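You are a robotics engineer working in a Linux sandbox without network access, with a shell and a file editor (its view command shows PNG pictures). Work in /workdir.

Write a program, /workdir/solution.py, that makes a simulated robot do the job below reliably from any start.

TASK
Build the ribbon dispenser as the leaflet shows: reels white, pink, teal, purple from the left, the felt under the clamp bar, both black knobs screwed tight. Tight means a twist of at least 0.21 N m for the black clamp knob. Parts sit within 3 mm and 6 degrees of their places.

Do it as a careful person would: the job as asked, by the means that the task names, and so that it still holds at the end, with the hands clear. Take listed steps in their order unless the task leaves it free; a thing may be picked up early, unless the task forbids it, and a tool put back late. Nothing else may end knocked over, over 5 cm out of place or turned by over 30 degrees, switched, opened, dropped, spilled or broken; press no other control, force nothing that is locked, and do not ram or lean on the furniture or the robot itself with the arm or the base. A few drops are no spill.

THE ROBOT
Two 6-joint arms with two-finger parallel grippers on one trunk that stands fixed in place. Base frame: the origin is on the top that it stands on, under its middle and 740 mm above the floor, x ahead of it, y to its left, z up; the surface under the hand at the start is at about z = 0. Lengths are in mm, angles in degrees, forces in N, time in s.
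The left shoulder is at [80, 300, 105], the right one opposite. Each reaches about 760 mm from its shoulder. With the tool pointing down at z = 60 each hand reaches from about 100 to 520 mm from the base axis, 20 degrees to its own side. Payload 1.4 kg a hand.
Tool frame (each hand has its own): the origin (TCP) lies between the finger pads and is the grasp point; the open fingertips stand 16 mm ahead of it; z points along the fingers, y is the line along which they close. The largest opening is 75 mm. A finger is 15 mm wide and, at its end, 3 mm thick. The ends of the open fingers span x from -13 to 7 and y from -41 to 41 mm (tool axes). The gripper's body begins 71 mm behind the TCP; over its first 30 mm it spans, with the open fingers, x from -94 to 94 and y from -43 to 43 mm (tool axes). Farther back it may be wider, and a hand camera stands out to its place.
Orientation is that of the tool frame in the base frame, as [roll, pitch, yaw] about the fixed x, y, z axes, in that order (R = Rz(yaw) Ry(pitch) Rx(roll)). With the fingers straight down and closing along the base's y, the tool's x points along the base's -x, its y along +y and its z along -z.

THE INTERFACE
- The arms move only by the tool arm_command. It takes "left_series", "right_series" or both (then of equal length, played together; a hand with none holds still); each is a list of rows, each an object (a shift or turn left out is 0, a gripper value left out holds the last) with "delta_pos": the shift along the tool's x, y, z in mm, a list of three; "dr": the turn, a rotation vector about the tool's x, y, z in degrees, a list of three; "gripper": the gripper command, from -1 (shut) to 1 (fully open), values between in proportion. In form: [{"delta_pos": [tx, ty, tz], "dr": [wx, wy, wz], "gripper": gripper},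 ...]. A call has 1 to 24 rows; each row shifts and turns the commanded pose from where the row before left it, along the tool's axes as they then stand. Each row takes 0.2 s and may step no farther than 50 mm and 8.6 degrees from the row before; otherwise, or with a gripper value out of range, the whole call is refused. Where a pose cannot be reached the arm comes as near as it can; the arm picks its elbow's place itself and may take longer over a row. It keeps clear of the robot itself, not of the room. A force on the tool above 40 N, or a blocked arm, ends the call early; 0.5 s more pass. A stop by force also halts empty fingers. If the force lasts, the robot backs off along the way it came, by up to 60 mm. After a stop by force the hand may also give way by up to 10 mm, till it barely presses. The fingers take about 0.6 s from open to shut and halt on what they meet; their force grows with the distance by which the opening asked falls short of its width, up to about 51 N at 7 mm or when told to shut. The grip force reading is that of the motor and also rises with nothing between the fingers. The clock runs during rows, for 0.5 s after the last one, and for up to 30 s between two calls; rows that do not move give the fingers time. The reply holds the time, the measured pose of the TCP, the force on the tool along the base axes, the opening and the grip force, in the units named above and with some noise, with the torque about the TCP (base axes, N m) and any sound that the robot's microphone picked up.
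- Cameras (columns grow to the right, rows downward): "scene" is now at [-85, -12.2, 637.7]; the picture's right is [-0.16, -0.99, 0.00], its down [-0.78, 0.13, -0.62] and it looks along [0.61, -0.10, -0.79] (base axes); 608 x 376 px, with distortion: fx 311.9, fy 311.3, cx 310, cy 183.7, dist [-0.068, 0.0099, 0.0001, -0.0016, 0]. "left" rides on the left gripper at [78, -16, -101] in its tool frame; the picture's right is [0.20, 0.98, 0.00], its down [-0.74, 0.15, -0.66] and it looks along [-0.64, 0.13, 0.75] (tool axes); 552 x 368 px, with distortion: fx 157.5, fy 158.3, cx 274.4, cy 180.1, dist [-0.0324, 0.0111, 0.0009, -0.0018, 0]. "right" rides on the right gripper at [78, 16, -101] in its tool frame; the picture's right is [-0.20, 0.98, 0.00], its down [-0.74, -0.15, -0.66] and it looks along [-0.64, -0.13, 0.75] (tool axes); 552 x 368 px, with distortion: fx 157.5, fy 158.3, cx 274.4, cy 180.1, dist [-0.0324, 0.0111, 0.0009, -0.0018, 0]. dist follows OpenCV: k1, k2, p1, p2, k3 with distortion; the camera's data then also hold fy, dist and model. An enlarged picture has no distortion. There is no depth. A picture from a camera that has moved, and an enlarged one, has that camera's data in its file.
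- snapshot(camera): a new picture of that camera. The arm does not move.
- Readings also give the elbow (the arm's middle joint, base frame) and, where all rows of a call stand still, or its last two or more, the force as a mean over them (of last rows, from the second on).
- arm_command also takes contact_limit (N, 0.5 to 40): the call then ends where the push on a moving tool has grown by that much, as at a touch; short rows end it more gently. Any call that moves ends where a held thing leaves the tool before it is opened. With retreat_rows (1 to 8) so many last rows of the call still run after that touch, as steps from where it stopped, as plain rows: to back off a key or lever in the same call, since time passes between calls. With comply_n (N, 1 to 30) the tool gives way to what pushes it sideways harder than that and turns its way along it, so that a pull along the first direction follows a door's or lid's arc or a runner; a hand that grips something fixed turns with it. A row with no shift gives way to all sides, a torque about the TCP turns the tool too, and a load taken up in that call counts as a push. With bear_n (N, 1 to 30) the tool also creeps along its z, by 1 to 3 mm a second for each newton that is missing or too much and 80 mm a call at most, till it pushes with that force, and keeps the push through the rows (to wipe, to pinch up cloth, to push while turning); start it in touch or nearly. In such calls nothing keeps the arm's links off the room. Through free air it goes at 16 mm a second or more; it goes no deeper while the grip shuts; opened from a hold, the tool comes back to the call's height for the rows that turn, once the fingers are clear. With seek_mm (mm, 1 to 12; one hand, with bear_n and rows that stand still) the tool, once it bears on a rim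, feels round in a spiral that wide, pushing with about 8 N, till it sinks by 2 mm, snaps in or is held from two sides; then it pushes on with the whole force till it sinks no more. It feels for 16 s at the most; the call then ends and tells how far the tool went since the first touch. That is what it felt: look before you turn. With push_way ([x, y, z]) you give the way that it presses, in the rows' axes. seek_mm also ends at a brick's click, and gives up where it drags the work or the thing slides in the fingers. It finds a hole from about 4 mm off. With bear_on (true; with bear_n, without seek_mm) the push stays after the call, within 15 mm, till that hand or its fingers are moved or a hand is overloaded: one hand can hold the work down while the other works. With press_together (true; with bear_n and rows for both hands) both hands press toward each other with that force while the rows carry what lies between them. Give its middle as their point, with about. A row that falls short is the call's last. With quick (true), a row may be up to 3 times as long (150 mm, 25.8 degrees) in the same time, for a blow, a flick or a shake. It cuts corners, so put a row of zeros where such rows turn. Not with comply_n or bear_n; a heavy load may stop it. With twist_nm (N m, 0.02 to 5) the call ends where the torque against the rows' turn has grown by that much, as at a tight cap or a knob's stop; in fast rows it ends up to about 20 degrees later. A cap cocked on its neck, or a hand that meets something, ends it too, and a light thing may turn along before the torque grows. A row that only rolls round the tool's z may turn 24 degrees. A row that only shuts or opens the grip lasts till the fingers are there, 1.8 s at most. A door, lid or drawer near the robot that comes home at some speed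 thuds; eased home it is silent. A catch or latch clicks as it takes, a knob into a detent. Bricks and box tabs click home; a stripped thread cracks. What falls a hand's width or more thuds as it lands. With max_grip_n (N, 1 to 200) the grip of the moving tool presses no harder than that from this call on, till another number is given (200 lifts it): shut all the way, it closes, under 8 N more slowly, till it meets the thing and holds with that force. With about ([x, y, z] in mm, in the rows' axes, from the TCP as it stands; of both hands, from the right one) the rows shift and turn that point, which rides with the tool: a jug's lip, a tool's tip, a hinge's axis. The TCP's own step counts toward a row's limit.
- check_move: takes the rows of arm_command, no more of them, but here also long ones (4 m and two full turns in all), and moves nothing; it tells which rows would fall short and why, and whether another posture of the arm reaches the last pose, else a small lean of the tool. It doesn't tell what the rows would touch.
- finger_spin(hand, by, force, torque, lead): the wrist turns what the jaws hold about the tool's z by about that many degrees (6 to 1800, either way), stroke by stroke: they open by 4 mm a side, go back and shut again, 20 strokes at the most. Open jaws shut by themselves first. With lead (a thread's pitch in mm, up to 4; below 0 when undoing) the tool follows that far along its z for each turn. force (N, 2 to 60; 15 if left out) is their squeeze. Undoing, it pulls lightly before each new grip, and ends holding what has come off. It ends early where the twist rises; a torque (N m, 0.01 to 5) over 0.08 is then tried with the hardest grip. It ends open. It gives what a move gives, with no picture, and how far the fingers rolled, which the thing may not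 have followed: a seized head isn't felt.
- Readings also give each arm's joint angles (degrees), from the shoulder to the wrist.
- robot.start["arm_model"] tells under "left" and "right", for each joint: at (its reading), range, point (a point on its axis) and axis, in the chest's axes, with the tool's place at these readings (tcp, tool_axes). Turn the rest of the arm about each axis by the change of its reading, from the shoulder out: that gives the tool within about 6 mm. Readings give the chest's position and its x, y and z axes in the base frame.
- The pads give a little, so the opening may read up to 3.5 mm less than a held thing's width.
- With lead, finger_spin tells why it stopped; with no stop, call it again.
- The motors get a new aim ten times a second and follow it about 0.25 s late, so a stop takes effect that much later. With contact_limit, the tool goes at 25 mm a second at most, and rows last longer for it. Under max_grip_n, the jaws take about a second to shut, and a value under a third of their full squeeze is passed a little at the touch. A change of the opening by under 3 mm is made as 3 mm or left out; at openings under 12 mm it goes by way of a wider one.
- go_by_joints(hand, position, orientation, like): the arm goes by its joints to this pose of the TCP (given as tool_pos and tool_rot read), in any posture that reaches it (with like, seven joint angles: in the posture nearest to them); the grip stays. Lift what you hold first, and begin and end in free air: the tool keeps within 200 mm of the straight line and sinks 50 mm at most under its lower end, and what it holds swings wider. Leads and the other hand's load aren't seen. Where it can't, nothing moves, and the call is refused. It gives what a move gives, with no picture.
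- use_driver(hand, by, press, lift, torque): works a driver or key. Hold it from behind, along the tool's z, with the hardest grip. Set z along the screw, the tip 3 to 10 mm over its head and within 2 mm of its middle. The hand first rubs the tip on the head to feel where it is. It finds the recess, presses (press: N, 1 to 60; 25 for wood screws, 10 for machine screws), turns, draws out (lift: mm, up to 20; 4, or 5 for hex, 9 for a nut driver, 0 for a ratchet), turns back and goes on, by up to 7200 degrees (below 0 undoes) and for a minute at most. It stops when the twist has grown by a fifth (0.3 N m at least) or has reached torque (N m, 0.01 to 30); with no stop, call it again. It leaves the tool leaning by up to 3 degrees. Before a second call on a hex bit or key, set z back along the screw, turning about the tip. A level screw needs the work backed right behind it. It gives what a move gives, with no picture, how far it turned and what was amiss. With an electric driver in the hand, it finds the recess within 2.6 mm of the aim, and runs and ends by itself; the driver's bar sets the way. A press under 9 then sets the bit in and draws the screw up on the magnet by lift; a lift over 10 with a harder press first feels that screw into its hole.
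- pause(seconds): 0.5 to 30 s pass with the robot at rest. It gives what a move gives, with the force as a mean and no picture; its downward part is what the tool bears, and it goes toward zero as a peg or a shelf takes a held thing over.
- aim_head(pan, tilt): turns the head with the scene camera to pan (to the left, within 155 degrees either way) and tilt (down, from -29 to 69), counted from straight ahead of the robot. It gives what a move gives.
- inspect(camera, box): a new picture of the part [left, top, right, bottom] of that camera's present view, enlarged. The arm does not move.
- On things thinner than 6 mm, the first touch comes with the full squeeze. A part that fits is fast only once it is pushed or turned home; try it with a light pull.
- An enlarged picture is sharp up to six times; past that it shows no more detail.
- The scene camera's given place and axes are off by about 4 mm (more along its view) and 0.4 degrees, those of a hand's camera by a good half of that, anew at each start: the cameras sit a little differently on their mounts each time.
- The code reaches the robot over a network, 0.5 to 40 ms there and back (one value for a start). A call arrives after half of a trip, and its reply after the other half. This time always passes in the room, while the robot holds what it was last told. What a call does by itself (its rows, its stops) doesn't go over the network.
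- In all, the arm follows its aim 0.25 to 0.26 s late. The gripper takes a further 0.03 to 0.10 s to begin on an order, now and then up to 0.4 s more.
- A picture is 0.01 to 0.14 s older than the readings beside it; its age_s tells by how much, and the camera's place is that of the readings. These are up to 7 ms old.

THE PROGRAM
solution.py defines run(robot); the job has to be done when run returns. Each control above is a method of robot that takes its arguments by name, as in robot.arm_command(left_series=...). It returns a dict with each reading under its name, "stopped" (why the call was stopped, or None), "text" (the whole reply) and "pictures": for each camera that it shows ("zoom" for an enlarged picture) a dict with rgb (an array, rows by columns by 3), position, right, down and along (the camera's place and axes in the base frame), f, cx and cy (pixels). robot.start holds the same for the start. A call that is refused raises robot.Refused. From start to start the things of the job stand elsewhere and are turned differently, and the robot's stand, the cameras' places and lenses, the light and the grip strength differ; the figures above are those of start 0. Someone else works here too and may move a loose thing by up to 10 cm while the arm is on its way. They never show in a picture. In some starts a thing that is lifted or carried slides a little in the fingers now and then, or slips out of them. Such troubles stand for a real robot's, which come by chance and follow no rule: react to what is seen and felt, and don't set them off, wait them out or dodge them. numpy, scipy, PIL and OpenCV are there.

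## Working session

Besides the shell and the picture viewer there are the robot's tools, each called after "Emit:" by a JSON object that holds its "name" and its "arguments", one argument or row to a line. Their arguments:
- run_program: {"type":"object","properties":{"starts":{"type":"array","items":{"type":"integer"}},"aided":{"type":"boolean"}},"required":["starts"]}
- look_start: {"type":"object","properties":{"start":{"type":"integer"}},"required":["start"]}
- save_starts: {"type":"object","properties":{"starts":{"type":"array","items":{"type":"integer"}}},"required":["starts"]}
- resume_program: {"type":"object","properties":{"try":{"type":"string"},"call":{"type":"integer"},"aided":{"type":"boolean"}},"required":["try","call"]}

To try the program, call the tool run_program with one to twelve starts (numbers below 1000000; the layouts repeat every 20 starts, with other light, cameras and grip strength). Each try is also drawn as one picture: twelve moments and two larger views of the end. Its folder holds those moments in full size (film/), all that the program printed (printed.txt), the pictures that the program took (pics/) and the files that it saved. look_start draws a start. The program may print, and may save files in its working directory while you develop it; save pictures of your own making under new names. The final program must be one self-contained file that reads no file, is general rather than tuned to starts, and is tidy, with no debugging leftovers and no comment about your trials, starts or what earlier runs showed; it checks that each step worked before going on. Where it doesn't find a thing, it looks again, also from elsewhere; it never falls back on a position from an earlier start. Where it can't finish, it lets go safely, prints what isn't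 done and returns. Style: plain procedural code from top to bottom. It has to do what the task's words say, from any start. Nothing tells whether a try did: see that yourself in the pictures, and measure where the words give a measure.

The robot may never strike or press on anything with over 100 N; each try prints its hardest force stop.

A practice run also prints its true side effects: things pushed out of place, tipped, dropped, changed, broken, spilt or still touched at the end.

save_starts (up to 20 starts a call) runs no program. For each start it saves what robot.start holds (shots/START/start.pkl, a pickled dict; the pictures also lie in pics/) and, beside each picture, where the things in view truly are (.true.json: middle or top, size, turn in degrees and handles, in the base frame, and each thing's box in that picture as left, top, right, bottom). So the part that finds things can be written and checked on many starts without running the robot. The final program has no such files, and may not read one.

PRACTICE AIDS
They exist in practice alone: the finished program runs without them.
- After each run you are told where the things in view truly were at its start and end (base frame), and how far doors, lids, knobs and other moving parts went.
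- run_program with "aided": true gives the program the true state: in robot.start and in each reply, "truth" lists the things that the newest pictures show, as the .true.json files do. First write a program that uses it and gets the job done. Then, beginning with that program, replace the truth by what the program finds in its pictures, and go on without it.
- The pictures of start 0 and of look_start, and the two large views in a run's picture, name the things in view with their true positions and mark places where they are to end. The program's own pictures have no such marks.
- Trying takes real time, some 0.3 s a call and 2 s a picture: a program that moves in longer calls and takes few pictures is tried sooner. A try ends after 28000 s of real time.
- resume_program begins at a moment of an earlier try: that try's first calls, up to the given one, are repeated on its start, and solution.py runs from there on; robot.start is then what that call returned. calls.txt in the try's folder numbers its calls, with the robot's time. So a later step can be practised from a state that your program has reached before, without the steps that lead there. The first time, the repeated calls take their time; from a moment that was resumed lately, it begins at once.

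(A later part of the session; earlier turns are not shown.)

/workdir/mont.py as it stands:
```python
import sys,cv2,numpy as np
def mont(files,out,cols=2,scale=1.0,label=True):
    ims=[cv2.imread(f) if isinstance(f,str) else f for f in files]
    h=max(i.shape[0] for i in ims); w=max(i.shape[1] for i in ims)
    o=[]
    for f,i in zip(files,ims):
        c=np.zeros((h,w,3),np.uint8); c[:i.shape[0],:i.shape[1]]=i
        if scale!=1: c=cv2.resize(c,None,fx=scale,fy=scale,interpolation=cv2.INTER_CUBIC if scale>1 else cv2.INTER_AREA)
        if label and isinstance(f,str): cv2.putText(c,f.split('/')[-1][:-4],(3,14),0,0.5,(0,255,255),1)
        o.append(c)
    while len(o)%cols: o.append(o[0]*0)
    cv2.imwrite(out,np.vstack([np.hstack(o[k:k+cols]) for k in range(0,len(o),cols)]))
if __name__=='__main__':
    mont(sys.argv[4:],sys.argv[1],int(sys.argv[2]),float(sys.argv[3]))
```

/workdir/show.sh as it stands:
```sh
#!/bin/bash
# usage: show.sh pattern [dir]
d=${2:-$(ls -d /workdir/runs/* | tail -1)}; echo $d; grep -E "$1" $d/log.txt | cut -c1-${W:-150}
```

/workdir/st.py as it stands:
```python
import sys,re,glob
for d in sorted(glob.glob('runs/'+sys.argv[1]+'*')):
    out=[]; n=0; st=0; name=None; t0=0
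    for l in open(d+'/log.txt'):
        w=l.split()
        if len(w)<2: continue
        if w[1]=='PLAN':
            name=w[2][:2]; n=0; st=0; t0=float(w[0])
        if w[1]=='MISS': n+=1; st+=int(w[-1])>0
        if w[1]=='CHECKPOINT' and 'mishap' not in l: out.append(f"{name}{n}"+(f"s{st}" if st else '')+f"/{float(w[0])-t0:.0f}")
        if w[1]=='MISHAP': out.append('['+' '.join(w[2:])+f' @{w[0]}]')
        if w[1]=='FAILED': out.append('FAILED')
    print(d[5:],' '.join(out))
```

Emit:
{"name": "run_program", "arguments": {
  "starts": [90,86,89,83,84,81],
  "aided": false
}}

```text
start 90: the program ran to its end; ended at 1151 s after 967 calls; force stops 0; side effects: none; picture: runs/045_start90/film.png
truly, at the start (base frame, mm): wooden upright middle [403.0, 213.0, 47.0], turned -94.0 degrees; wooden upright middle [400.0, 167.0, 47.0], turned -94.0 degrees; wooden upright middle [396.0, 121.0, 47.0], turned -94.0 degrees; wooden upright middle [393.0, 75.0, 47.0], turned -94.0 degrees; wooden upright middle [389.0, 29.0, 47.0], turned -94.0 degrees; white lace reel middle [383.0, -429.0, 34.0], turned -4.0 degrees; pink ribbon reel middle [277.0, -512.0, 34.0], turned -4.0 degrees; teal ribbon reel middle [377.0, -519.0, 34.0], turned -4.0 degrees; purple ribbon reel middle [283.0, -422.0, 34.0], turned -4.0 degrees; green felt strip middle [252.0, 132.0, 19.0], turned -94.0 degrees; silver clamp bar middle [306.0, 128.0, 20.0], turned -94.0 degrees; black clamp knob middle [149.0, -349.0, 7.0], turned 105.0 degrees; black clamp knob middle [384.0, -370.0, 15.0], turned -134.0 degrees; board of reels middle [332.0, -446.0, 7.0], turned -94.0 degrees; board of uprights middle [341.0, 125.0, 8.0], turned -94.0 degrees; purple sock middle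 [596.0, 307.0, 19.0], its own corners (two of the hem, then the upper outer ends) [[542.0, 277.0, 3.0], [648.0, 326.0, 1.0], [614.0, 342.0, 2.0], [601.0, 343.0, 7.0]], the middle of its top edge [616.0, 320.0, 51.0], 38% lying open
truly, at the end (base frame, mm): wooden upright middle [343.0, -74.0, 51.0], turned -90.0 degrees; wooden upright middle [343.0, -160.0, 51.0], turned -90.0 degrees; wooden upright middle [343.0, -117.0, 51.0], turned 90.0 degrees; wooden upright middle [343.0, -204.0, 51.0], turned -90.0 degrees; wooden upright middle [343.0, -247.0, 51.0], turned -90.0 degrees; white lace reel middle [343.0, -96.0, 71.0], turned 0.0 degrees; pink ribbon reel middle [343.0, -138.0, 71.0], turned 180.0 degrees; teal ribbon reel middle [343.0, -183.0, 72.0], turned 180.0 degrees; purple ribbon reel middle [343.0, -225.0, 71.0], turned 180.0 degrees; green felt strip middle [259.0, -160.0, 26.0], turned -90.0 degrees; silver clamp bar middle [259.0, -160.0, 33.0], turned -90.0 degrees; black clamp knob middle [259.0, -264.0, 43.0], turned 93.0 degrees; black clamp knob middle [259.0, -56.0, 43.0], turned 140.0 degrees; board of reels middle [332.0, -446.0, 7.0], turned -94.0 degrees; dispenser base middle [314.0, -160.0, 25.0], turned -90.0 degrees; board of uprights middle [341.0, 125.0, 8.0], turned -94.0 degrees
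Trying again: the left arm was stopped on its way
Trying again: the left hand met something
Trying again: the left arm was stopped on its way
Trying again: the left arm was stopped on its way
The dispenser is built.

start 86: the program ran to its end; ended at 800 s after 694 calls; force stops 0; side effects: none; picture: runs/045_start86/film.png
truly, at the start (base frame, mm): wooden upright middle [389.0, 329.0, 47.0], turned -96.0 degrees; wooden upright middle [384.0, 284.0, 47.0], turned -96.0 degrees; wooden upright middle [380.0, 238.0, 47.0], turned -96.0 degrees; wooden upright middle [375.0, 192.0, 47.0], turned -96.0 degrees; wooden upright middle [370.0, 146.0, 47.0], turned -96.0 degrees; white lace reel middle [373.0, -309.0, 34.0], turned 0.0 degrees; pink ribbon reel middle [274.0, -399.0, 34.0], turned 0.0 degrees; teal ribbon reel middle [374.0, -399.0, 34.0], turned 0.0 degrees; purple ribbon reel middle [273.0, -309.0, 34.0], turned 0.0 degrees; green felt strip middle [235.0, 253.0, 19.0], turned -96.0 degrees; silver clamp bar middle [290.0, 247.0, 20.0], turned -96.0 degrees; black clamp knob middle [213.0, -254.0, 11.0], turned 29.0 degrees; black clamp knob middle [363.0, -239.0, 15.0], turned -90.0 degrees; board of uprights middle [325.0, 243.0, 8.0], turned -96.0 degrees; board of reels middle [323.0, -329.0, 7.0], turned -90.0 degrees; small pink lace top middle [602.0, 277.0, 31.0], its own corners (two of the hem, then the upper outer ends) [[618.0, 350.0, 10.0], [666.0, 185.0, 2.0], [597.0, 252.0, 1.0], [583.0, 273.0, 1.0]], the middle of its top edge [662.0, 247.0, 2.0], 15% lying open
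truly, at the end (base frame, mm): wooden upright middle [344.0, 27.0, 51.0], turned -90.0 degrees; wooden upright middle [344.0, -16.0, 51.0], turned -90.0 degrees; wooden upright middle [343.0, -60.0, 51.0], turned -90.0 degrees; wooden upright middle [343.0, -103.0, 51.0], turned -90.0 degrees; wooden upright middle [343.0, -147.0, 51.0], turned -90.0 degrees; white lace reel middle [343.0, 5.0, 72.0], turned 0.0 degrees; pink ribbon reel middle [344.0, -38.0, 71.0], turned 180.0 degrees; teal ribbon reel middle [343.0, -82.0, 71.0], turned 0.0 degrees; purple ribbon reel middle [343.0, -125.0, 72.0], turned 0.0 degrees; green felt strip middle [259.0, -60.0, 26.0], turned -90.0 degrees; silver clamp bar middle [259.0, -60.0, 33.0], turned -90.0 degrees; black clamp knob middle [259.0, -164.0, 43.0], turned -43.0 degrees; black clamp knob middle [260.0, 44.0, 43.0], turned -120.0 degrees; board of reels middle [323.0, -329.0, 7.0], turned -90.0 degrees; board of uprights middle [325.0, 244.0, 8.0], turned -96.0 degrees
The dispenser is built.

start 89: the program ran to its end; ended at 799 s after 689 calls; force stops 0; side effects: none; picture: runs/045_start89/film.png
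truly, at the start (base frame, mm): wooden upright middle [400.0, 272.0, 47.0], turned -88.0 degrees; wooden upright middle [401.0, 226.0, 47.0], turned -88.0 degrees; wooden upright middle [402.0, 180.0, 47.0], turned -88.0 degrees; wooden upright middle [403.0, 134.0, 47.0], turned -88.0 degrees; wooden upright middle [405.0, 88.0, 47.0], turned -88.0 degrees; white lace reel middle [379.0, -375.0, 34.0], turned -1.0 degrees; pink ribbon reel middle [278.0, -463.0, 34.0], turned -1.0 degrees; teal ribbon reel middle [378.0, -465.0, 34.0], turned -1.0 degrees; purple ribbon reel middle [279.0, -373.0, 34.0], turned -1.0 degrees; green felt strip middle [257.0, 176.0, 19.0], turned -88.0 degrees; silver clamp bar middle [312.0, 178.0, 20.0], turned -88.0 degrees; black clamp knob middle [290.0, -303.0, 15.0], turned -91.0 degrees; black clamp knob middle [431.0, -269.0, 13.0], turned 172.0 degrees; board of uprights middle [347.0, 179.0, 8.0], turned -88.0 degrees; board of reels middle [329.0, -394.0, 7.0], turned -91.0 degrees; small pink lace top middle [602.0, 227.0, 31.0], its own corners (two of the hem, then the upper outer ends) [[618.0, 300.0, 10.0], [666.0, 135.0, 2.0], [597.0, 202.0, 1.0], [583.0, 223.0, 1.0]], the middle of its top edge [662.0, 197.0, 2.0], 15% lying open
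truly, at the end (base frame, mm): wooden upright middle [344.0, -24.0, 51.0], turned -90.0 degrees; wooden upright middle [343.0, -66.0, 51.0], turned -90.0 degrees; wooden upright middle [343.0, -110.0, 51.0], turned -90.0 degrees; wooden upright middle [343.0, -153.0, 51.0], turned -90.0 degrees; wooden upright middle [343.0, -197.0, 51.0], turned -90.0 degrees; white lace reel middle [343.0, -45.0, 71.0], turned 0.0 degrees; pink ribbon reel middle [344.0, -88.0, 71.0], turned -179.0 degrees; teal ribbon reel middle [343.0, -131.0, 71.0], turned -180.0 degrees; purple ribbon reel middle [343.0, -174.0, 72.0], turned 23.0 degrees; green felt strip middle [259.0, -110.0, 26.0], turned -90.0 degrees; silver clamp bar middle [259.0, -110.0, 33.0], turned -90.0 degrees; black clamp knob middle [260.0, -6.0, 43.0], turned -119.0 degrees; black clamp knob middle [259.0, -214.0, 43.0], turned 66.0 degrees; board of reels middle [329.0, -394.0, 7.0], turned -91.0 degrees; board of uprights middle [347.0, 179.0, 8.0], turned -88.0 degrees; dispenser base middle [314.0, -110.0, 25.0], turned -90.0 degrees
The dispenser is built.

start 83: the program ran to its end; ended at 779 s after 661 calls; force stops 0; side effects: none; picture: runs/045_start83/film.png
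truly, at the start (base frame, mm): wooden upright middle [327.0, 237.0, 47.0], turned -86.0 degrees; wooden upright middle [330.0, 191.0, 47.0], turned -86.0 degrees; wooden upright middle [333.0, 145.0, 47.0], turned -86.0 degrees; wooden upright middle [336.0, 99.0, 47.0], turned -86.0 degrees; wooden upright middle [339.0, 53.0, 47.0], turned -86.0 degrees; white lace reel middle [325.0, -425.0, 34.0], turned 0.0 degrees; pink ribbon reel middle [225.0, -515.0, 34.0], turned 0.0 degrees; teal ribbon reel middle [325.0, -515.0, 34.0], turned 0.0 degrees; green felt strip middle [188.0, 136.0, 19.0], turned -86.0 degrees; silver clamp bar middle [243.0, 140.0, 20.0], turned -86.0 degrees; black clamp knob middle [292.0, -336.0, 15.0], turned -99.0 degrees; black clamp knob middle [350.0, -363.0, 15.0], turned -68.0 degrees; purple sock middle [546.0, 307.0, 19.0], its own corners (two of the hem, then the upper outer ends) [[492.0, 277.0, 3.0], [598.0, 326.0, 1.0], [564.0, 342.0, 2.0], [551.0, 343.0, 7.0]], the middle of its top edge [566.0, 320.0, 51.0], 38% lying open; dispenser leaflet middle [526.0, -148.0, 133.0], turned -87.0 degrees; purple sock middle [553.0, 377.0, 16.0], its own corners (two of the hem, then the upper outer ends) [[488.0, 361.0, 3.0], [571.0, 411.0, 9.0], [540.0, 426.0, 2.0], [585.0, 416.0, 19.0]], the middle of its top edge [586.0, 362.0, 15.0], 40% lying open; small pink lace top middle [552.0, 177.0, 31.0], its own corners (two of the hem, then the upper outer ends) [[568.0, 250.0, 10.0], [616.0, 85.0, 2.0], [547.0, 152.0, 1.0], [533.0, 173.0, 1.0]], the middle of its top edge [612.0, 147.0, 2.0], 15% lying open
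truly, at the end (base frame, mm): wooden upright middle [294.0, -73.0, 51.0], turned -90.0 degrees; wooden upright middle [294.0, -116.0, 51.0], turned -90.0 degrees; wooden upright middle [293.0, -160.0, 51.0], turned -90.0 degrees; wooden upright middle [293.0, -203.0, 51.0], turned -90.0 degrees; wooden upright middle [293.0, -247.0, 51.0], turned -90.0 degrees; white lace reel middle [294.0, -95.0, 71.0], turned 179.0 degrees; pink ribbon reel middle [294.0, -139.0, 71.0], turned 180.0 degrees; teal ribbon reel middle [293.0, -182.0, 72.0], turned -2.0 degrees; purple ribbon reel middle [294.0, -225.0, 72.0], turned 166.0 degrees; green felt strip middle [210.0, -160.0, 26.0], turned -90.0 degrees; silver clamp bar middle [209.0, -160.0, 33.0], turned -90.0 degrees; black clamp knob middle [210.0, -56.0, 43.0], turned -131.0 degrees; black clamp knob middle [210.0, -264.0, 43.0], turned -114.0 degrees; board of reels middle [275.0, -445.0, 7.0], turned -90.0 degrees; dispenser base middle [264.0, -160.0, 25.0], turned -90.0 degrees; board of uprights middle [278.0, 142.0, 8.0], turned -86.0 degrees
The dispenser is built.

start 84: the program ran to its end; ended at 796 s after 689 calls; force stops 0; side effects: none; picture: runs/045_start84/film.png
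truly, at the start (base frame, mm): wooden upright middle [360.0, 282.0, 47.0], turned -95.0 degrees; wooden upright middle [356.0, 236.0, 47.0], turned -95.0 degrees; wooden upright middle [352.0, 190.0, 47.0], turned -95.0 degrees; wooden upright middle [348.0, 145.0, 47.0], turned -95.0 degrees; wooden upright middle [345.0, 99.0, 47.0], turned -95.0 degrees; white lace reel middle [323.0, -368.0, 34.0], turned 3.0 degrees; pink ribbon reel middle [228.0, -463.0, 34.0], turned 3.0 degrees; teal ribbon reel middle [328.0, -458.0, 34.0], turned 3.0 degrees; purple ribbon reel middle [223.0, -374.0, 34.0], turned 3.0 degrees; green felt strip middle [208.0, 202.0, 19.0], turned -95.0 degrees; silver clamp bar middle [262.0, 198.0, 20.0], turned -95.0 degrees; black clamp knob middle [262.0, -281.0, 15.0], turned -135.0 degrees; black clamp knob middle [348.0, -299.0, 15.0], turned -52.0 degrees; board of uprights middle [297.0, 195.0, 8.0], turned -95.0 degrees; small pink lace top middle [552.0, 227.0, 31.0], its own corners (two of the hem, then the upper outer ends) [[568.0, 300.0, 10.0], [616.0, 135.0, 2.0], [547.0, 202.0, 1.0], [533.0, 223.0, 1.0]], the middle of its top edge [612.0, 197.0, 2.0], 15% lying open; purple sock middle [546.0, 357.0, 19.0], its own corners (two of the hem, then the upper outer ends) [[492.0, 327.0, 3.0], [598.0, 376.0, 1.0], [564.0, 392.0, 2.0], [551.0, 393.0, 7.0]], the middle of its top edge [566.0, 370.0, 51.0], 38% lying open
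truly, at the end (base frame, mm): wooden upright middle [294.0, -24.0, 51.0], turned -90.0 degrees; wooden upright middle [293.0, -66.0, 51.0], turned -90.0 degrees; wooden upright middle [294.0, -110.0, 51.0], turned -90.0 degrees; wooden upright middle [293.0, -153.0, 51.0], turned -90.0 degrees; wooden upright middle [293.0, -197.0, 51.0], turned -90.0 degrees; white lace reel middle [293.0, -45.0, 71.0], turned 0.0 degrees; pink ribbon reel middle [294.0, -88.0, 71.0], turned -179.0 degrees; teal ribbon reel middle [294.0, -132.0, 72.0], turned -180.0 degrees; purple ribbon reel middle [294.0, -175.0, 72.0], turned 0.0 degrees; green felt strip middle [210.0, -110.0, 26.0], turned -90.0 degrees; silver clamp bar middle [209.0, -110.0, 33.0], turned -90.0 degrees; black clamp knob middle [210.0, -6.0, 43.0], turned -164.0 degrees; black clamp knob middle [209.0, -214.0, 43.0], turned -83.0 degrees; board of reels middle [274.0, -391.0, 7.0], turned -87.0 degrees; board of uprights middle [297.0, 195.0, 8.0], turned -95.0 degrees; green shorts middle [546.0, -438.0, 37.0], its own corners (two of the hem, then the upper outer ends) [[508.0, -414.0, 1.0], [527.0, -500.0, 2.0], [577.0, -462.0, 2.0], [592.0, -413.0, 1.0]], the middle of its top edge [638.0, -432.0, 6.0], 24% lying open
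The dispenser is built.

start 81: the program ran to its end; ended at 791 s after 673 calls; force stops 0; side effects: none; picture: runs/045_start81/film.png
truly, at the start (base frame, mm): wooden upright middle [405.0, 322.0, 47.0], turned -93.0 degrees; wooden upright middle [403.0, 276.0, 47.0], turned -93.0 degrees; wooden upright middle [401.0, 230.0, 47.0], turned -93.0 degrees; wooden upright middle [398.0, 184.0, 47.0], turned -93.0 degrees; wooden upright middle [396.0, 138.0, 47.0], turned -93.0 degrees; white lace reel middle [379.0, -312.0, 34.0], turned 7.0 degrees; pink ribbon reel middle [291.0, -413.0, 34.0], turned 7.0 degrees; teal ribbon reel middle [390.0, -401.0, 34.0], turned 7.0 degrees; purple ribbon reel middle [280.0, -324.0, 34.0], turned 7.0 degrees; green felt strip middle [256.0, 237.0, 19.0], turned -93.0 degrees; silver clamp bar middle [311.0, 234.0, 20.0], turned -93.0 degrees; black clamp knob middle [172.0, -248.0, 7.0], turned 124.0 degrees; black clamp knob middle [360.0, -243.0, 15.0], turned -83.0 degrees; board of uprights middle [346.0, 232.0, 8.0], turned -93.0 degrees; board of reels middle [332.0, -338.0, 7.0], turned -83.0 degrees; small pink lace top middle [602.0, 277.0, 31.0], its own corners (two of the hem, then the upper outer ends) [[618.0, 350.0, 10.0], [666.0, 185.0, 2.0], [597.0, 252.0, 1.0], [583.0, 273.0, 1.0]], the middle of its top edge [662.0, 247.0, 2.0], 15% lying open
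truly, at the end (base frame, mm): wooden upright middle [344.0, 27.0, 51.0], turned -90.0 degrees; wooden upright middle [344.0, -16.0, 51.0], turned -90.0 degrees; wooden upright middle [343.0, -60.0, 51.0], turned -90.0 degrees; wooden upright middle [344.0, -103.0, 51.0], turned -90.0 degrees; wooden upright middle [343.0, -146.0, 51.0], turned -90.0 degrees; white lace reel middle [343.0, 5.0, 71.0], turned 0.0 degrees; pink ribbon reel middle [343.0, -37.0, 72.0], turned 0.0 degrees; teal ribbon reel middle [344.0, -81.0, 71.0], turned -180.0 degrees; purple ribbon reel middle [344.0, -125.0, 71.0], turned -1.0 degrees; green felt strip middle [259.0, -60.0, 26.0], turned -90.0 degrees; silver clamp bar middle [259.0, -60.0, 33.0], turned -90.0 degrees; black clamp knob middle [259.0, -164.0, 43.0], turned 116.0 degrees; black clamp knob middle [260.0, 44.0, 43.0], turned -113.0 degrees; board of reels middle [332.0, -338.0, 7.0], turned -83.0 degrees; board of uprights middle [346.0, 232.0, 8.0], turned -93.0 degrees
The dispenser is built.
```

```bash
cd /workdir && python3 st.py 045 | cut -c1-260; W=200 ./show.sh "MISHAP|PLAN|CHECKPOINT|TIGHT|STROKES|REST|PASS" runs/045_start90
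```

```text
045_start81 fe7/45 ba6/31 kn4/191 kn4/182 up8/44 up6/31 up8/36 up7/36 up7/32 wh6/40 pi5/35 te6/38 pu6/33
045_start83 fe4/40 ba8s3/45 kn5/186 kn4/176 up6/31 up4/28 up6/35 up7/35 up8/36 wh5/38 pi6/36 te6/38 pu6/33
045_start84 fe9s1/52 ba5/31 kn4/185 kn5/190 up5/30 up5/34 up5/31 up5/31 up5/29 wh7/42 pi5/34 te7/39 pu8/40
045_start86 fe7s1/49 ba5/33 kn4/192 kn5/181 up15/60 up6/35 up5/30 up5/28 up5/28 wh7/41 pi6/36 te7/40 pu5/30
045_start89 fe10s1/58 ba6/31 kn6/190 kn3/178 up14/50 up5/34 up6/33 up5/29 up9/40 wh6/39 pi6/36 te5/33 pu5/30
045_start90 fe7/51 ba8/37 kn4/184 kn5/193 up8/36 up6/34 [the left arm was stopped on its way @588.9] [the left hand met something @686.2] [the left arm was stopped on its way @701.7] [the left arm was stopped on its way @773.5] up20/79 up8/85 up6/34 wh9/45 pi1
runs/045_start90
  11.8 PLAN felt -0.3 left cost 0 open 42 tilt 15 z [-0.02 -0.26 -0.97] [ 35.  -6. 132.  47.  77. -58.]
  62.6 CHECKPOINT felt
  62.6 PLAN bar -0.3 left cost 0 open 42 tilt 15 z [-0.02 -0.26 -0.97] [ 29.   5. 121.  48.  76. -64.]
  99.5 CHECKPOINT bar
  99.5 PLAN knob 1 -0.2 right cost 0 open 44 tilt 5 z [ 0.04  0.08 -1.  ] [ -7.  18. 106.  54.  85. -67.]
 133.7 STROKES knob 1 (np.float64(164.23788585065137), 'right', 142.5, 180)
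 283.6 TIGHT knob 1 0.59
 283.6 CHECKPOINT knob1
 304.6 PLAN knob 2 -1.6 right cost 0 open 44 tilt 32 z [-0.09  0.52 -0.85] [-58.   8. 137.  65.  78.  19.]
 343.9 STROKES knob 2 (np.float64(169.9513986120282), 'right', 105.0, 180)
 498.0 TIGHT knob 2 0.82
 498.0 CHECKPOINT knob2
 498.0 PLAN upright 5 -1.5 right cost 0 open 28 tilt 25 z [ 0.42 -0.03 -0.91] [ 47.  39.  66.  60. 109.  48.]
 534.3 CHECKPOINT upright5
 534.3 PLAN upright 2 -1.8 right cost 0 open 28 tilt 32 z [ 0.53 -0.04 -0.85] [ 52.  45.  56.  60. 116.  52.]
 568.2 CHECKPOINT upright2
 568.2 PLAN upright 3 -2.2 left cost 0 open 28 tilt 48 z [ 0.74 -0.05 -0.67] [ 34.   1. 127.   8. 111.  21.]
 588.9 MISHAP the left arm was stopped on its way
 588.9 CHECKPOINT mishap170
 636.1 PLAN upright 3 -12.5 right cost 10 open 75 tilt 75 z [ 0.21  0.14 -0.97] [38. 34. 79. 52. 91.  3.]
 664.4 PASS upright 3 -2.0 right [ 0.11  0.73 -0.68] [27. 11. 92. 45. 53. 46.] left [ 0.58 -0.47 -0.67] [ 67. -10. 122.  24. 111. -99.]
 686.2 MISHAP the left hand met something
 686.2 CHECKPOINT mishap185
 687.2 PLAN upright 3 -11.8 right cost 10 open 75 tilt 90 z [-0.  0. -1.] [ 71.   7. 122.  51.  90. -19.]
 687.2 PLAN upright 3 -12.0 right cost 10 open 75 tilt 90 z [-0. -0. -1.] [ 83.  26.  96.  57.  90. -37.]
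 687.2 PLAN upright 3 -12.1 right cost 10 open 75 tilt 90 z [-0. -0. -1.] [ 86.  -6. 135.  51.  90. -64.]
 687.2 PLAN upright 3 -12.2 right cost 10 open 75 tilt 90 z [-0. -0. -1.] [-69.  29.  93.  59.  90. 111.]
 687.2 PLAN upright 3 -12.4 right cost 10 open 75 tilt 90 z [ 0. -0. -1.] [-69.  38.  77.  64.  90.  81.]
 687.2 PLAN upright 3 -13.2 right cost 10 open 75 tilt 75 z [-0.13 -0.22 -0.97] [-55.  49.  58.  67. 104.  64.]
 687.2 PLAN upright 3 -13.0 right cost 10 open 75 tilt 75 z [ 0.   -0.26 -0.97] [-53.  51.  54.  63.  99.  36.]
 687.2 PLAN upright 3 -12.9 right cost 10 open 75 tilt 75 z [ 0.13 -0.22 -0.97] [-51.  53.  52.  61.  92.   8.]
 687.2 PLAN upright 3 -12.7 right cost 10 open 75 tilt 75 z [ 0.22 -0.13 -0.97] [-56.  40.  73.  53.  83. -25.]
 687.2 PLAN upright 3 -12.6 right cost 10 open 75 tilt 75 z [ 0.26  0.   -0.97] [-48.  50.  55.  64.  79. -47.]
 687.2 PLAN upright 3 -11.5 right cost 10 open 75 tilt 90 z [-0.  0. -1.] [-47.  40.  75.  65.  90. -77.]
 687.2 PLAN upright 3 -11.6 right cost 10 open 75 tilt 90 z [-0.  0. -1.] [ -41.   41.   72.   66.   90. -101.]
 687.2 REST upright 3 -12.0 [126.89  37.73   5.84  87.75  23.51  23.51] z [-0.1   0.27 -0.96] [ 78.  16. 110.  40.  81. -42.]
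 701.7 MISHAP the left arm was stopped on its way
 701.7 CHECKPOINT mishap199
 701.7 PLAN upright 3 -11.8 right cost 10 open 75 tilt 90 z [-0.  0. -1.] [ 71.   7. 122.  51.  90. -19.]
 701.7 PLAN upright 3 -12.0 right cost 10 open 75 tilt 90 z [-0. -0. -1.] [ 83.  26.  96.  57.  90. -37.]
 701.7 PLAN upright 3 -12.1 right cost 10 open 75 tilt 90 z [-0. -0. -1.] [ 86.  -6. 135.  51.  90. -64.]
 701.7 PLAN upright 3 -12.2 right cost 10 open 75 tilt 90 z [-0. -0. -1.] [-69.  29.  93.  59.  90. 111.]
 701.7 PLAN upright 3 -12.4 right cost 10 open 75 tilt 90 z [ 0. -0. -1.] [-69.  38.  77.  64.  90.  81.]
 701.7 PLAN upright 3 -13.2 right cost 10 open 75 tilt 75 z [-0.13 -0.22 -0.97] [-55.  49.  58.  67. 104.  64.]
 701.7 PLAN upright 3 -13.0 right cost 10 open 75 tilt 75 z [ 0.   -0.26 -0.97] [-53.  51.  54.  63.  99.  36.]
 701.7 PLAN upright 3 -12.9 right cost 10 open 75 tilt 75 z [ 0.13 -0.22 -0.97] [-51.  53.  52.  61.  92.   8.]
 701.7 PLAN upright 3 -12.7 right cost 10 open 75 tilt 75 z [ 0.22 -0.13 -0.97] [-56.  40.  73.  53.  83. -25.]
 701.7 PLAN upright 3 -12.6 right cost 10 open 75 tilt 75 z [ 0.26  0.   -0.97] [-48.  50.  55.  64.  79. -47.]
 701.7 PLAN upright 3 -11.5 right cost 10 open 75 tilt 90 z [-0.  0. -1.] [-47.  40.  75.  65.  90. -77.]
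 701.7 PLAN upright 3 -11.6 right cost 10 open 75 tilt 90 z [-0.  0. -1.] [ -41.   41.   72.   66.   90. -101.]
 701.7 REST upright 3 -12.0 [126.89  37.73   5.84  87.75  23.51  23.51] z [-0.1   0.27 -0.96] [ 78.  16. 110.  40.  81. -42.]
 773.5 MISHAP the left arm was stopped on its way
 773.5 CHECKPOINT mishap226
 777.4 PLAN upright 1 -1.9 left cost 0 open 28 tilt 48 z [ 0.74 -0.06 -0.67] [ 25.  -4. 132.   6. 105.  14.]
 856.4 CHECKPOINT upright1
 856.4 PLAN upright 3 -11.9 right cost 10 open 75 tilt 90 z [ 0.05 -0.1  -0.99] [ 84.  35.  85.  66.  94. -36.]
 882.2 PASS upright 3 -3.6 right [ 0.05  0.7  -0.71] [ 23.  -2. 115.  42.  51. 110.] left [ 0.71 -0.54 -0.46] [ 44. -19. 126.  10.  96.  57.]
 941.0 CHECKPOINT upright3
 941.0 PLAN upright 4 0.0 left cost 0 open 28 tilt 25 z [ 0.42 -0.03 -0.91] [ 14.   9. 109.  38.  94.   9.]
 974.8 CHECKPOINT upright4
 974.8 PLAN white 0.0 right cost 0 open 46 tilt 25 z [ 0.42 -0.03 -0.91] [-23.   4. 116.  36.  82. -17.]
1020.1 CHECKPOINT white
1024.0 PLAN pink 0.0 right cost 0 open 46 tilt 25 z [ 0.42 -0.04 -0.91] [-48.  -4. 123.  42.  73. -40.]
1078.7 CHECKPOINT pink
1078.7 PLAN teal 0.0 right cost 0 open 46 tilt 25 z [ 0.42 -0.04 -0.91] [-37.  13. 105.  40.  77. -30.]
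1112.9 CHECKPOINT teal
1112.9 PLAN purple 0.0 right cost 0 open 46 tilt 25 z [ 0.42 -0.04 -0.91] [-32. -17. 134.  40.  79. -25.]
1146.3 CHECKPOINT purple
```

```bash
cd /workdir && awk '$1>=568 && $1<=590' runs/045_start90/log.txt | grep -v "guess\|shot" | cut -c1-330
```

```text
 568.2 send right 6 at [ 358.95 -198.83  112.4 ] lag [ 0.46 -0.94  1.85  0.21 -0.31 -1.05] F [0.3, -0.4, -2.2] w 20.3  ["right joints allow a turn about the tool's z of: [100.0, -140.0]"]
 568.2 fit {'base': 1.0, 'felt': 0.0, 'bar': 0.0, 'knob 1': 0.0, 'upright 2': 0.85, 'upright 5': 0.91, 'knob 2': 0.73} right: [-0.57 -0.73  0.75  0.13  0.02  0.2 ] +-[0.24 0.34 0.32 0.2  0.22 0.12] upright 2: [ 0.1  -0.37 -0.36  0.01  0.3   0.11] +-[0.42 0.29 0.85 0.33 0.74 0.26]
 568.2 FINAL upright 2 [ 0.1  -0.37 -0.36  0.01  0.3   0.11] 0.85
 568.2 CHECKPOINT upright2
 568.2 PLAN upright 3 -2.2 left cost 0 open 28 tilt 48 z [ 0.74 -0.05 -0.67] [ 34.   1. 127.   8. 111.  21.]
 568.2 travel right z 127 150 clear 20.3 room 11.5
 572.8 send right 18 at [ 140.98 -490.79  149.6 ] lag [-5.46  1.18  0.55  0.4   0.01 -1.08] F [0.1, 0.6, -0.1] w 20.3  ["right joints allow a turn about the tool's z of: [160.0, -90.0]"]
 572.8 travel left z 157 130 clear 29.1 room 10.1
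 577.7 send left 21 at [405.45 122.82 125.64] lag [  3.74   0.99 -10.67   0.21   0.61   0.1 ] F [1.1, -1.4, 3.2] w 28.1  ["left joints allow a turn about the tool's z of: [140.0, -100.0]"]
 577.7 fit {'base': 0.0, 'rack': 0.95, 'tray': 0.0, 'felt': 0.0, 'bar': 0.0, 'knob 1': 0.0, 'upright 1': 0.9, 'upright 2': 0.0, 'upright 3': 0.87, 'upright 4': 0.84, 'upright 5': 0.0, 'white': 0.0, 'teal': 0.0, 'purple': 0.0, 'knob 2': 0.0} left: [-5.22 -1.88 -2.16  0.62 -0.3  -0.29] +-[0.6  0.44 0.84 0.24 0.53 0.24]
 577.7 fit {'base': 0.0, 'rack': 0.32, 'tray': 0.0, 'felt': 0.0, 'bar': 0.0, 'knob 1': 0.0, 'upright 1': 0.87, 'upright 2': 0.0, 'upright 3': 0.9, 'upright 4': 0.88, 'upright 5': 0.0, 'white': 0.0, 'teal': 0.0, 'purple': 0.0, 'knob 2': 0.0} left: [ 0.07 -0.23 -0.39  0.07 -0.17  0.07] +-[0.28 0.29 0.45 0.15 0.24 0.15] upright 3: 
 579.7 send left 5 at [408.92 121.49  91.28] lag [  3.89   3.06 -10.42  -0.02   0.65   0.28] F [3.7, -1.5, 3.4] w 28.1  ["left joints allow a turn about the tool's z of: [140.0, -100.0]"]
 580.5 send left 1 at [409.52 125.69  87.86] lag [ 3.4   0.97 -6.86 -0.07  0.39  0.18] F [5.2, -5.1, 1.5] w 28.1  ["left joints allow a turn about the tool's z of: [140.0, -100.0]"]
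 580.5 fit {'base': 0.0, 'rack': 0.34, 'tray': 0.0, 'felt': 0.0, 'bar': 0.0, 'knob 1': 0.0, 'upright 1': 0.88, 'upright 2': 0.0, 'upright 3': 0.87, 'upright 4': 0.84, 'upright 5': 0.0, 'white': 0.0, 'teal': 0.0, 'purple': 0.0, 'knob 2': 0.0} left: [ 0.17 -1.56 -0.3   0.11  0.04  0.28] +-[0.22 0.21 0.31 0.17 0.3  0.18] upright 3:
 581.9 send left 3 at [409.98 124.65  73.58] lag [  2.77  -0.18 -11.    -0.15   0.7    0.36] F [-2.2, 0.4, 1.7] w 28.1  ["left joints allow a turn about the tool's z of: [140.0, -100.0]"]
 582.7 send left 1 at [409.89 123.24  69.49] lag [  2.25   0.07 -11.08  -0.31   0.72   0.58] F [4.0, -3.8, 2.2] w 28.1  ["left joints allow a turn about the tool's z of: [140.0, -100.0]"]
 582.7 fit {'base': 0.0, 'rack': 0.01, 'tray': 0.0, 'felt': 0.0, 'bar': 0.0, 'knob 1': 0.0, 'upright 1': 0.91, 'upright 2': 0.0, 'upright 3': 0.9, 'upright 4': 0.9, 'upright 5': 0.0, 'white': 0.0, 'teal': 0.0, 'purple': 0.0, 'knob 2': 0.0} left: [ 0.02  0.95  0.37 -0.06  0.22 -0.02] +-[0.21 0.21 0.28 0.17 0.3  0.19] upright 3: [
 582.7 GRIP upright 3 [-0.43  0.88  0.65 -0.14  0.82  0.09]
 583.8 grip left 0 -> 11.2 56.3 F [-0.8, -0.3, 1.1] 
 585.1 send left 4 at [407.34 125.28  90.07] lag [ 5.15 -1.03 -1.98 -0.61 -0.36  0.37] F [-0.5, -0.6, -2.0] w 11.2  ["left joints allow a turn about the tool's z of: [140.0, -100.0]"]
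 585.1 fit {'upright 3': 0.92} slip: [-0.47  0.84 -0.63  0.23 -1.1  -0.09] +-[0.13 0.19 0.69 0.18 0.73 0.2 ]
 585.1 HELD upright 3 [ 0.75 -0.25  0.71 -0.09 -1.92 -0.46]
 585.1 travel left z 120 120 clear 30.0 room 9.7
 588.9 send left 15 at [ 358.19 -128.45  128.04] lag [  0.21 -26.71 -20.92   0.04   0.08   1.04] F [0.7, -1.2, 0.8] w 0.0 stopped in row 13 (left hand): the held thing left the tool; the commanded pose is now the measured one ["left joints allow a turn about the tool's z of: [180.0, -60.0]", 'stopped in row 13 (left hand): the h
 588.9 MISHAP the left arm was stopped on its way
 588.9 CHECKPOINT mishap170
 589.8 grip left 42 -> 42.0 0.2 F [0.7, -0.9, 1.3] 
```

```bash
cd /workdir && awk '$1>=664 && $1<=775' runs/045_start90/log.txt | grep "send\|grip\|MISHAP\|travel" | cut -c1-400
```

```text
 664.4 send right 4 at [399.5  -32.28  72.41] lag [ 2.51 -2.78  6.84  0.67 -0.48 -1.14] F [-2.1, -2.1, -2.4] w 58.7  ["right joints allow a turn about the tool's z of: [120.0, -120.0]"]
 664.4 travel right z 72 193 clear 28.0 room 27.9
 670.4 send right 15 at [355.94  -5.63 184.13] lag [ 3.09 -3.61  8.33  1.16 -0.27 -1.37] F [2.0, 1.3, -0.1] w 58.7  ["right joints allow a turn about the tool's z of: [70.0, -170.0]"]
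 670.4 travel left z 255 255 clear 16.0 room -6.9
 675.6 send left 39 at [175.38 378.   254.08] lag [ 112.37 -356.21  -46.45   53.94  -17.33 -122.55] F [1.5, 1.9, 1.4] w 27.9  ['left hand out of reach, approached as far as the arm can: row 12 (row 12: joint 4 at its end (1 is at the shoulder); short by 6.0 mm and 2.0 degrees)', "left joints allow a turn about the tool's z of: [0.0, -120.0]"]
 675.6 travel left z 254 254 clear 18.8 room 6.1
 681.5 send left 28 at [283.68  42.84 253.69] lag [  5.07 -20.21 -45.25  11.12   6.48  -6.54] F [-4.0, 3.1, -3.4] w 27.9  ["left joints allow a turn about the tool's z of: [20.0, -220.0]"]
 682.8 send left 28 at [291.33  21.09 221.96] lag [ -2.43   1.29 -13.25   1.85   1.99  -0.8 ] F [-2.8, 2.8, 0.0] w 27.7  ["left joints allow a turn about the tool's z of: [10.0, -220.0]"]
 685.5 send left 5 at [301.05  11.85 207.44] lag [ -7.2   -1.7  -31.15   4.04   4.32  -2.33] F [-3.0, 2.5, 6.3] w 27.7  ["left joints allow a turn about the tool's z of: [10.0, -230.0]"]
 686.2 MISHAP the left hand met something
 687.2 grip left 42 -> 42.0 0.0 F [-0.7, -0.7, 1.3] 
 687.2 travel left z 270 270 clear 20.0 room -9.0
 695.1 send left 37 at [228.99 217.99 267.18] lag [ -92.29  274.33 -116.77  -46.06    0.44   95.94] F [-0.4, -0.6, -1.9] w 42.0  ['left hand out of reach, approached as far as the arm can: row 16 (row 16: joint 4 at its end (1 is at the shoulder); short by 15.0 mm and 5.0 degrees)', "left joints allow a turn about the tool's z of: [10.0, -150.0]"]
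 695.1 travel left z 267 150 clear 30.0 room -5.2
 698.5 send left 24 at [222.18 245.88 257.94] lag [ -85.49  246.33 -107.57  -52.69   22.2    86.26] F [-0.2, 0.4, -0.7] w 42.0  ['left hand out of reach, approached as far as the arm can: row 6 (row 6: joint 4 at its end (1 is at the shoulder); short by 8.0 mm and 3.0 degrees)', "left joints allow a turn about the tool's z of: [0.0, -140.0]"]
 698.5 travel left z 258 150 clear 30.0 room -3.7
 701.7 send left 21 at [221.78 259.51 250.6 ] lag [ -85.19  232.73 -100.27  -49.54   19.45   80.9 ] F [-0.8, -1.7, 0.4] w 42.0  ['left hand out of reach, approached as far as the arm can: row 5 (row 5: joint 4 at its end (1 is at the shoulder); short by 19.0 mm and 7.0 degrees)', "left joints allow a turn about the tool's z of: [0.0, -140.0]"]
 701.7 MISHAP the left arm was stopped on its way
 701.7 travel left z 251 150 clear 30.0 room -0.0
 710.8 send left 22 at [131.69 489.09 149.67] lag [ 3.31  0.93  0.33 -0.08 -0.56 -0.38] F [-0.1, -3.3, -3.7] w 42.0  ["left joints allow a turn about the tool's z of: [90.0, -160.0]"]
 710.8 travel right z 187 53 clear 30.0 room 37.3
 716.2 send right 24 at [131.76  43.84  50.54] lag [ 4.23  2.36  2.4   0.16 -0.11 -0.67] F [-0.7, 0.6, -0.7] w 58.7  ["right joints allow a turn about the tool's z of: [170.0, -70.0]"]
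 718.9 send right 5 at [133.85  46.79  30.73] lag [ 6.01  1.77  2.84  0.31 -0.18 -1.1 ] F [0.0, -0.1, 0.4] w 58.7  ["right joints allow a turn about the tool's z of: [170.0, -70.0]"]
 719.6 send right 1 at [135.68  45.8   29.33] lag [ 6.03  2.2   4.54  0.58 -0.08 -1.2 ] F [-0.4, -1.4, 0.2] w 58.7  ["right joints allow a turn about the tool's z of: [170.0, -70.0]"]
 720.6 send right 2 at [136.93  45.79  25.77] lag [ 4.82  2.62  0.34  0.39 -0.03 -1.23] F [0.1, 0.8, 3.6] w 58.7  ["right joints allow a turn about the tool's z of: [170.0, -70.0]"]
 721.5 send right 2 at [137.13  45.8   25.48] lag [ 3.35  3.05 -3.61  0.16  0.1  -0.95] F [1.2, 5.2, 4.5] w 58.7  ["right joints allow a turn about the tool's z of: [170.0, -70.0]"]
 722.8 grip right 76.7 -> 74.9 0.0 F [-1.5, -1.8, 0.2] 
 724.5 send right 6 at [135.    44.72  59.43] lag [ 3.38  2.9   7.33  0.72 -0.23 -1.21] F [0.7, 0.0, -1.4] w 74.9  ["right joints allow a turn about the tool's z of: [170.0, -70.0]"]
 724.5 travel right z 89 150 clear 15.9 room 3.0
 729.8 send right 29 at [ 137.4  -208.46  115.63] lag [  -1.33 -266.08   35.34    1.81    4.82  -83.46] F [1.6, -0.4, 2.5] w 74.9  ["right hand out of reach, approached as far as the arm can: row 15 (row 15: the arm would meet the robot's body; short by 13.0 mm and 4.0 degrees)", "right joints allow a turn about the tool's z of: [70.0, -80.0]"]
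 729.8 travel right z 116 150 clear 30.0 room 6.3
 734.0 send right 18 at [ 133.15 -489.06  151.42] lag [ 2.17 -0.78 -1.46  0.15 -0.4  -0.11] F [-0.4, 1.6, -1.2] w 74.9  ["right joints allow a turn about the tool's z of: [160.0, -90.0]"]
 734.0 travel left z 165 165 clear 24.1 room -12.9
 765.9 send left 25 at [112.46 421.44 166.23] lag [ -82.87 -306.04   -6.22   -2.67   -1.1  -110.24] F [-0.2, 2.3, 2.5] w 74.9  ['left hand out of reach, approached as far as the arm can: row 7 (row 7: joint 4 at its end (1 is at the shoulder); short by 7.0 mm and 2.0 degrees)', "left joints allow a turn about the tool's z of: [0.0, -110.0]"]
 765.9 travel left z 166 160 clear 21.6 room -12.6
 769.7 send left 22 at [119.2  423.31 163.83] lag [ -89.67 -307.84   -3.82   -2.49   -0.48  -98.37] F [0.0, 0.9, 1.9] w 74.9  ['left hand out of reach, approached as far as the arm can: row 6 (row 6: joint 4 at its end (1 is at the shoulder); short by 7.0 mm and 2.0 degrees)', "left joints allow a turn about the tool's z of: [0.0, -120.0]"]
 769.7 travel left z 164 160 clear 20.5 room -12.1
 773.5 send left 22 at [123.75 426.65 161.34] lag [ -94.27 -311.14   -1.32   -2.4    -0.37  -89.25] F [0.1, 1.7, 2.0] w 74.9  ['left hand out of reach, approached as far as the arm can: row 6 (row 6: joint 4 at its end (1 is at the shoulder); short by 12.0 mm and 3.0 degrees)', "left joints allow a turn about the tool's z of: [0.0, -140.0]"]
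 773.5 MISHAP the left arm was stopped on its way
 773.5 travel left z 161 150 clear 30.0 room 7.3
```

```bash
cd /workdir && awk '$1>=664 && $1<=688' runs/045_start90/log.txt | grep "shot\|fit" | cut -c1-420; ls runs/045_start90/o | grep jpg | sed -n 178,186p; python3 mont.py /tmp/m.png 3 0.8 runs/045_start90/o/{180,181,182,183,184,185}.jpg
```

```text
 664.4 fit {'upright 3': 0.88} slip: [ 1.14 -0.18 -1.3  -0.31  0.18 -0.01] +-[0.09 0.16 0.19 0.31 0.31 0.17]
 664.4    shot 178
 670.4 fit {'base': 1.0, 'rack': 0.95, 'tray': 0.0, 'felt': 0.0, 'bar': 0.98, 'knob 1': 0.87, 'upright 1': 0.0, 'upright 2': 0.95, 'upright 4': 0.33, 'upright 5': 0.22, 'white': 0.0, 'teal': 0.0, 'purple': 0.0, 'knob 2': 0.0} right: [ 1.92  1.76  0.17 -0.05 -0.26 -0.63] +-[1.4  0.49 0.92 0.24 0.35 0.37]
 670.4    shot 179
 670.4 fit {'upright 3': 0.82} slip: [-0.17  0.    0.17 -0.25  0.38 -0.02] +-[0.09 0.17 0.22 0.35 0.36 0.18]
 670.4    shot 180
 682.8 fit {'base': 0.93, 'rack': 0.99, 'tray': 0.17, 'felt': 0.45, 'bar': 0.64, 'knob 1': 0.85, 'upright 1': 0.01, 'upright 2': 0.87, 'upright 3': 0.75, 'upright 4': 0.0, 'upright 5': 0.36, 'white': 0.87, 'teal': 0.53, 'purple': 0.06, 'knob 2': 0.37} left: [ 2.97 -0.32  2.04  0.49 -0.87 -0.06] +-[1.35 0.52 1.7  0.24 0.34 0.25]
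 682.8    shot 181
 682.8 fit {'base': 0.99, 'rack': 0.94, 'tray': 0.56, 'felt': 1.0, 'bar': 0.96, 'knob 1': 0.63, 'upright 1': 0.0, 'upright 2': 0.93, 'upright 3': 0.82, 'upright 4': 0.0, 'upright 5': 0.77, 'white': 0.77, 'teal': 0.92, 'purple': 0.25, 'knob 2': 0.92} left: [-2.52 -0.32  0.24 -0.14  0.36  0.16] +-[0.82 0.52 0.69 0.13 0.18 0.13] upright 3: [ 1.56  1.16 -3.52  2.43 -1.14  0.42] +-[1.32 0.89 0.98 0.35 1.1  1.02]
 682.8    shot 182
 686.2    shot 183
 686.2    shot 184
 686.2    shot 185
 687.2 fit {'upright 3': 0.25} slip: [ 0.87 -0.78 -4.31  0.02 22.23 -0.26] +-[0.27 0.42 0.56 0.58 0.5  0.36]
 687.2    shot 186
 687.2 fit {'upright 3': 0.38} slip: [ -4.23  -1.91 -12.81   1.76  10.01  -2.53] +-[0.25 0.47 0.33 0.57 0.49 0.44]
 687.2    shot 187
 687.2 fit {'upright 3': 0.26} slip: [-8.03 -0.67 -3.26  0.74 -1.31 -2.12] +-[0.61 0.51 0.99 1.32 2.56 0.55]
 687.2    shot 188
 687.2 fit {'upright 3': 0.33} slip: [ -3.05  -1.58 -11.86   1.12   6.73  -1.62] +-[0.27 0.49 0.3  0.42 0.37 0.44]
 687.2    shot 189
 687.2 fit {'upright 3': 0.3} slip: [ -3.96  -1.4    4.68   0.38 -18.7   -1.69] +-[0.36 0.77 3.26 1.49 2.83 0.68]
 687.2    shot 190
 687.2 fit {'upright 3': 0.37} slip: [  0.35  -1.07 -12.34   1.42  -9.    -1.8 ] +-[0.27 0.51 0.3  0.43 0.38 0.45]
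 687.2    shot 191
 687.2 fit {'upright 3': 0.25} slip: [ -1.8   -1.98 -11.94   0.05  26.58  -1.35] +-[0.34 0.5  0.68 0.63 0.61 0.46]
 687.2    shot 192
 687.2 fit {'upright 3': 0.33} slip: [-12.69  -1.85   4.75   0.54 -25.56  -2.03] +-[0.51 0.7  3.06 1.48 3.48 0.62]
 687.2    shot 193
 687.2 fit {'upright 3': 0.23} slip: [ 0.31 -2.44 -8.33 -0.48 11.86 -1.73] +-[0.31 0.42 0.61 0.62 0.56 0.41]
 687.2    shot 194
 687.2 fit {'upright 3': 0.29} slip: [  3.63   3.41   0.41  -0.6  -17.75   4.72] +-[0.82 0.66 2.36 1.39 2.23 0.76]
 687.2    shot 195
 687.2 fit {'upright 3': 0.23} slip: [ 4.55 -1.78 -4.86 -0.07  0.38 -1.67] +-[0.37 0.45 0.81 0.67 0.62 0.42]
 687.2    shot 196
178.jpg
179.jpg
180.jpg
181.jpg
182.jpg
183.jpg
184.jpg
185.jpg
186.jpg
```

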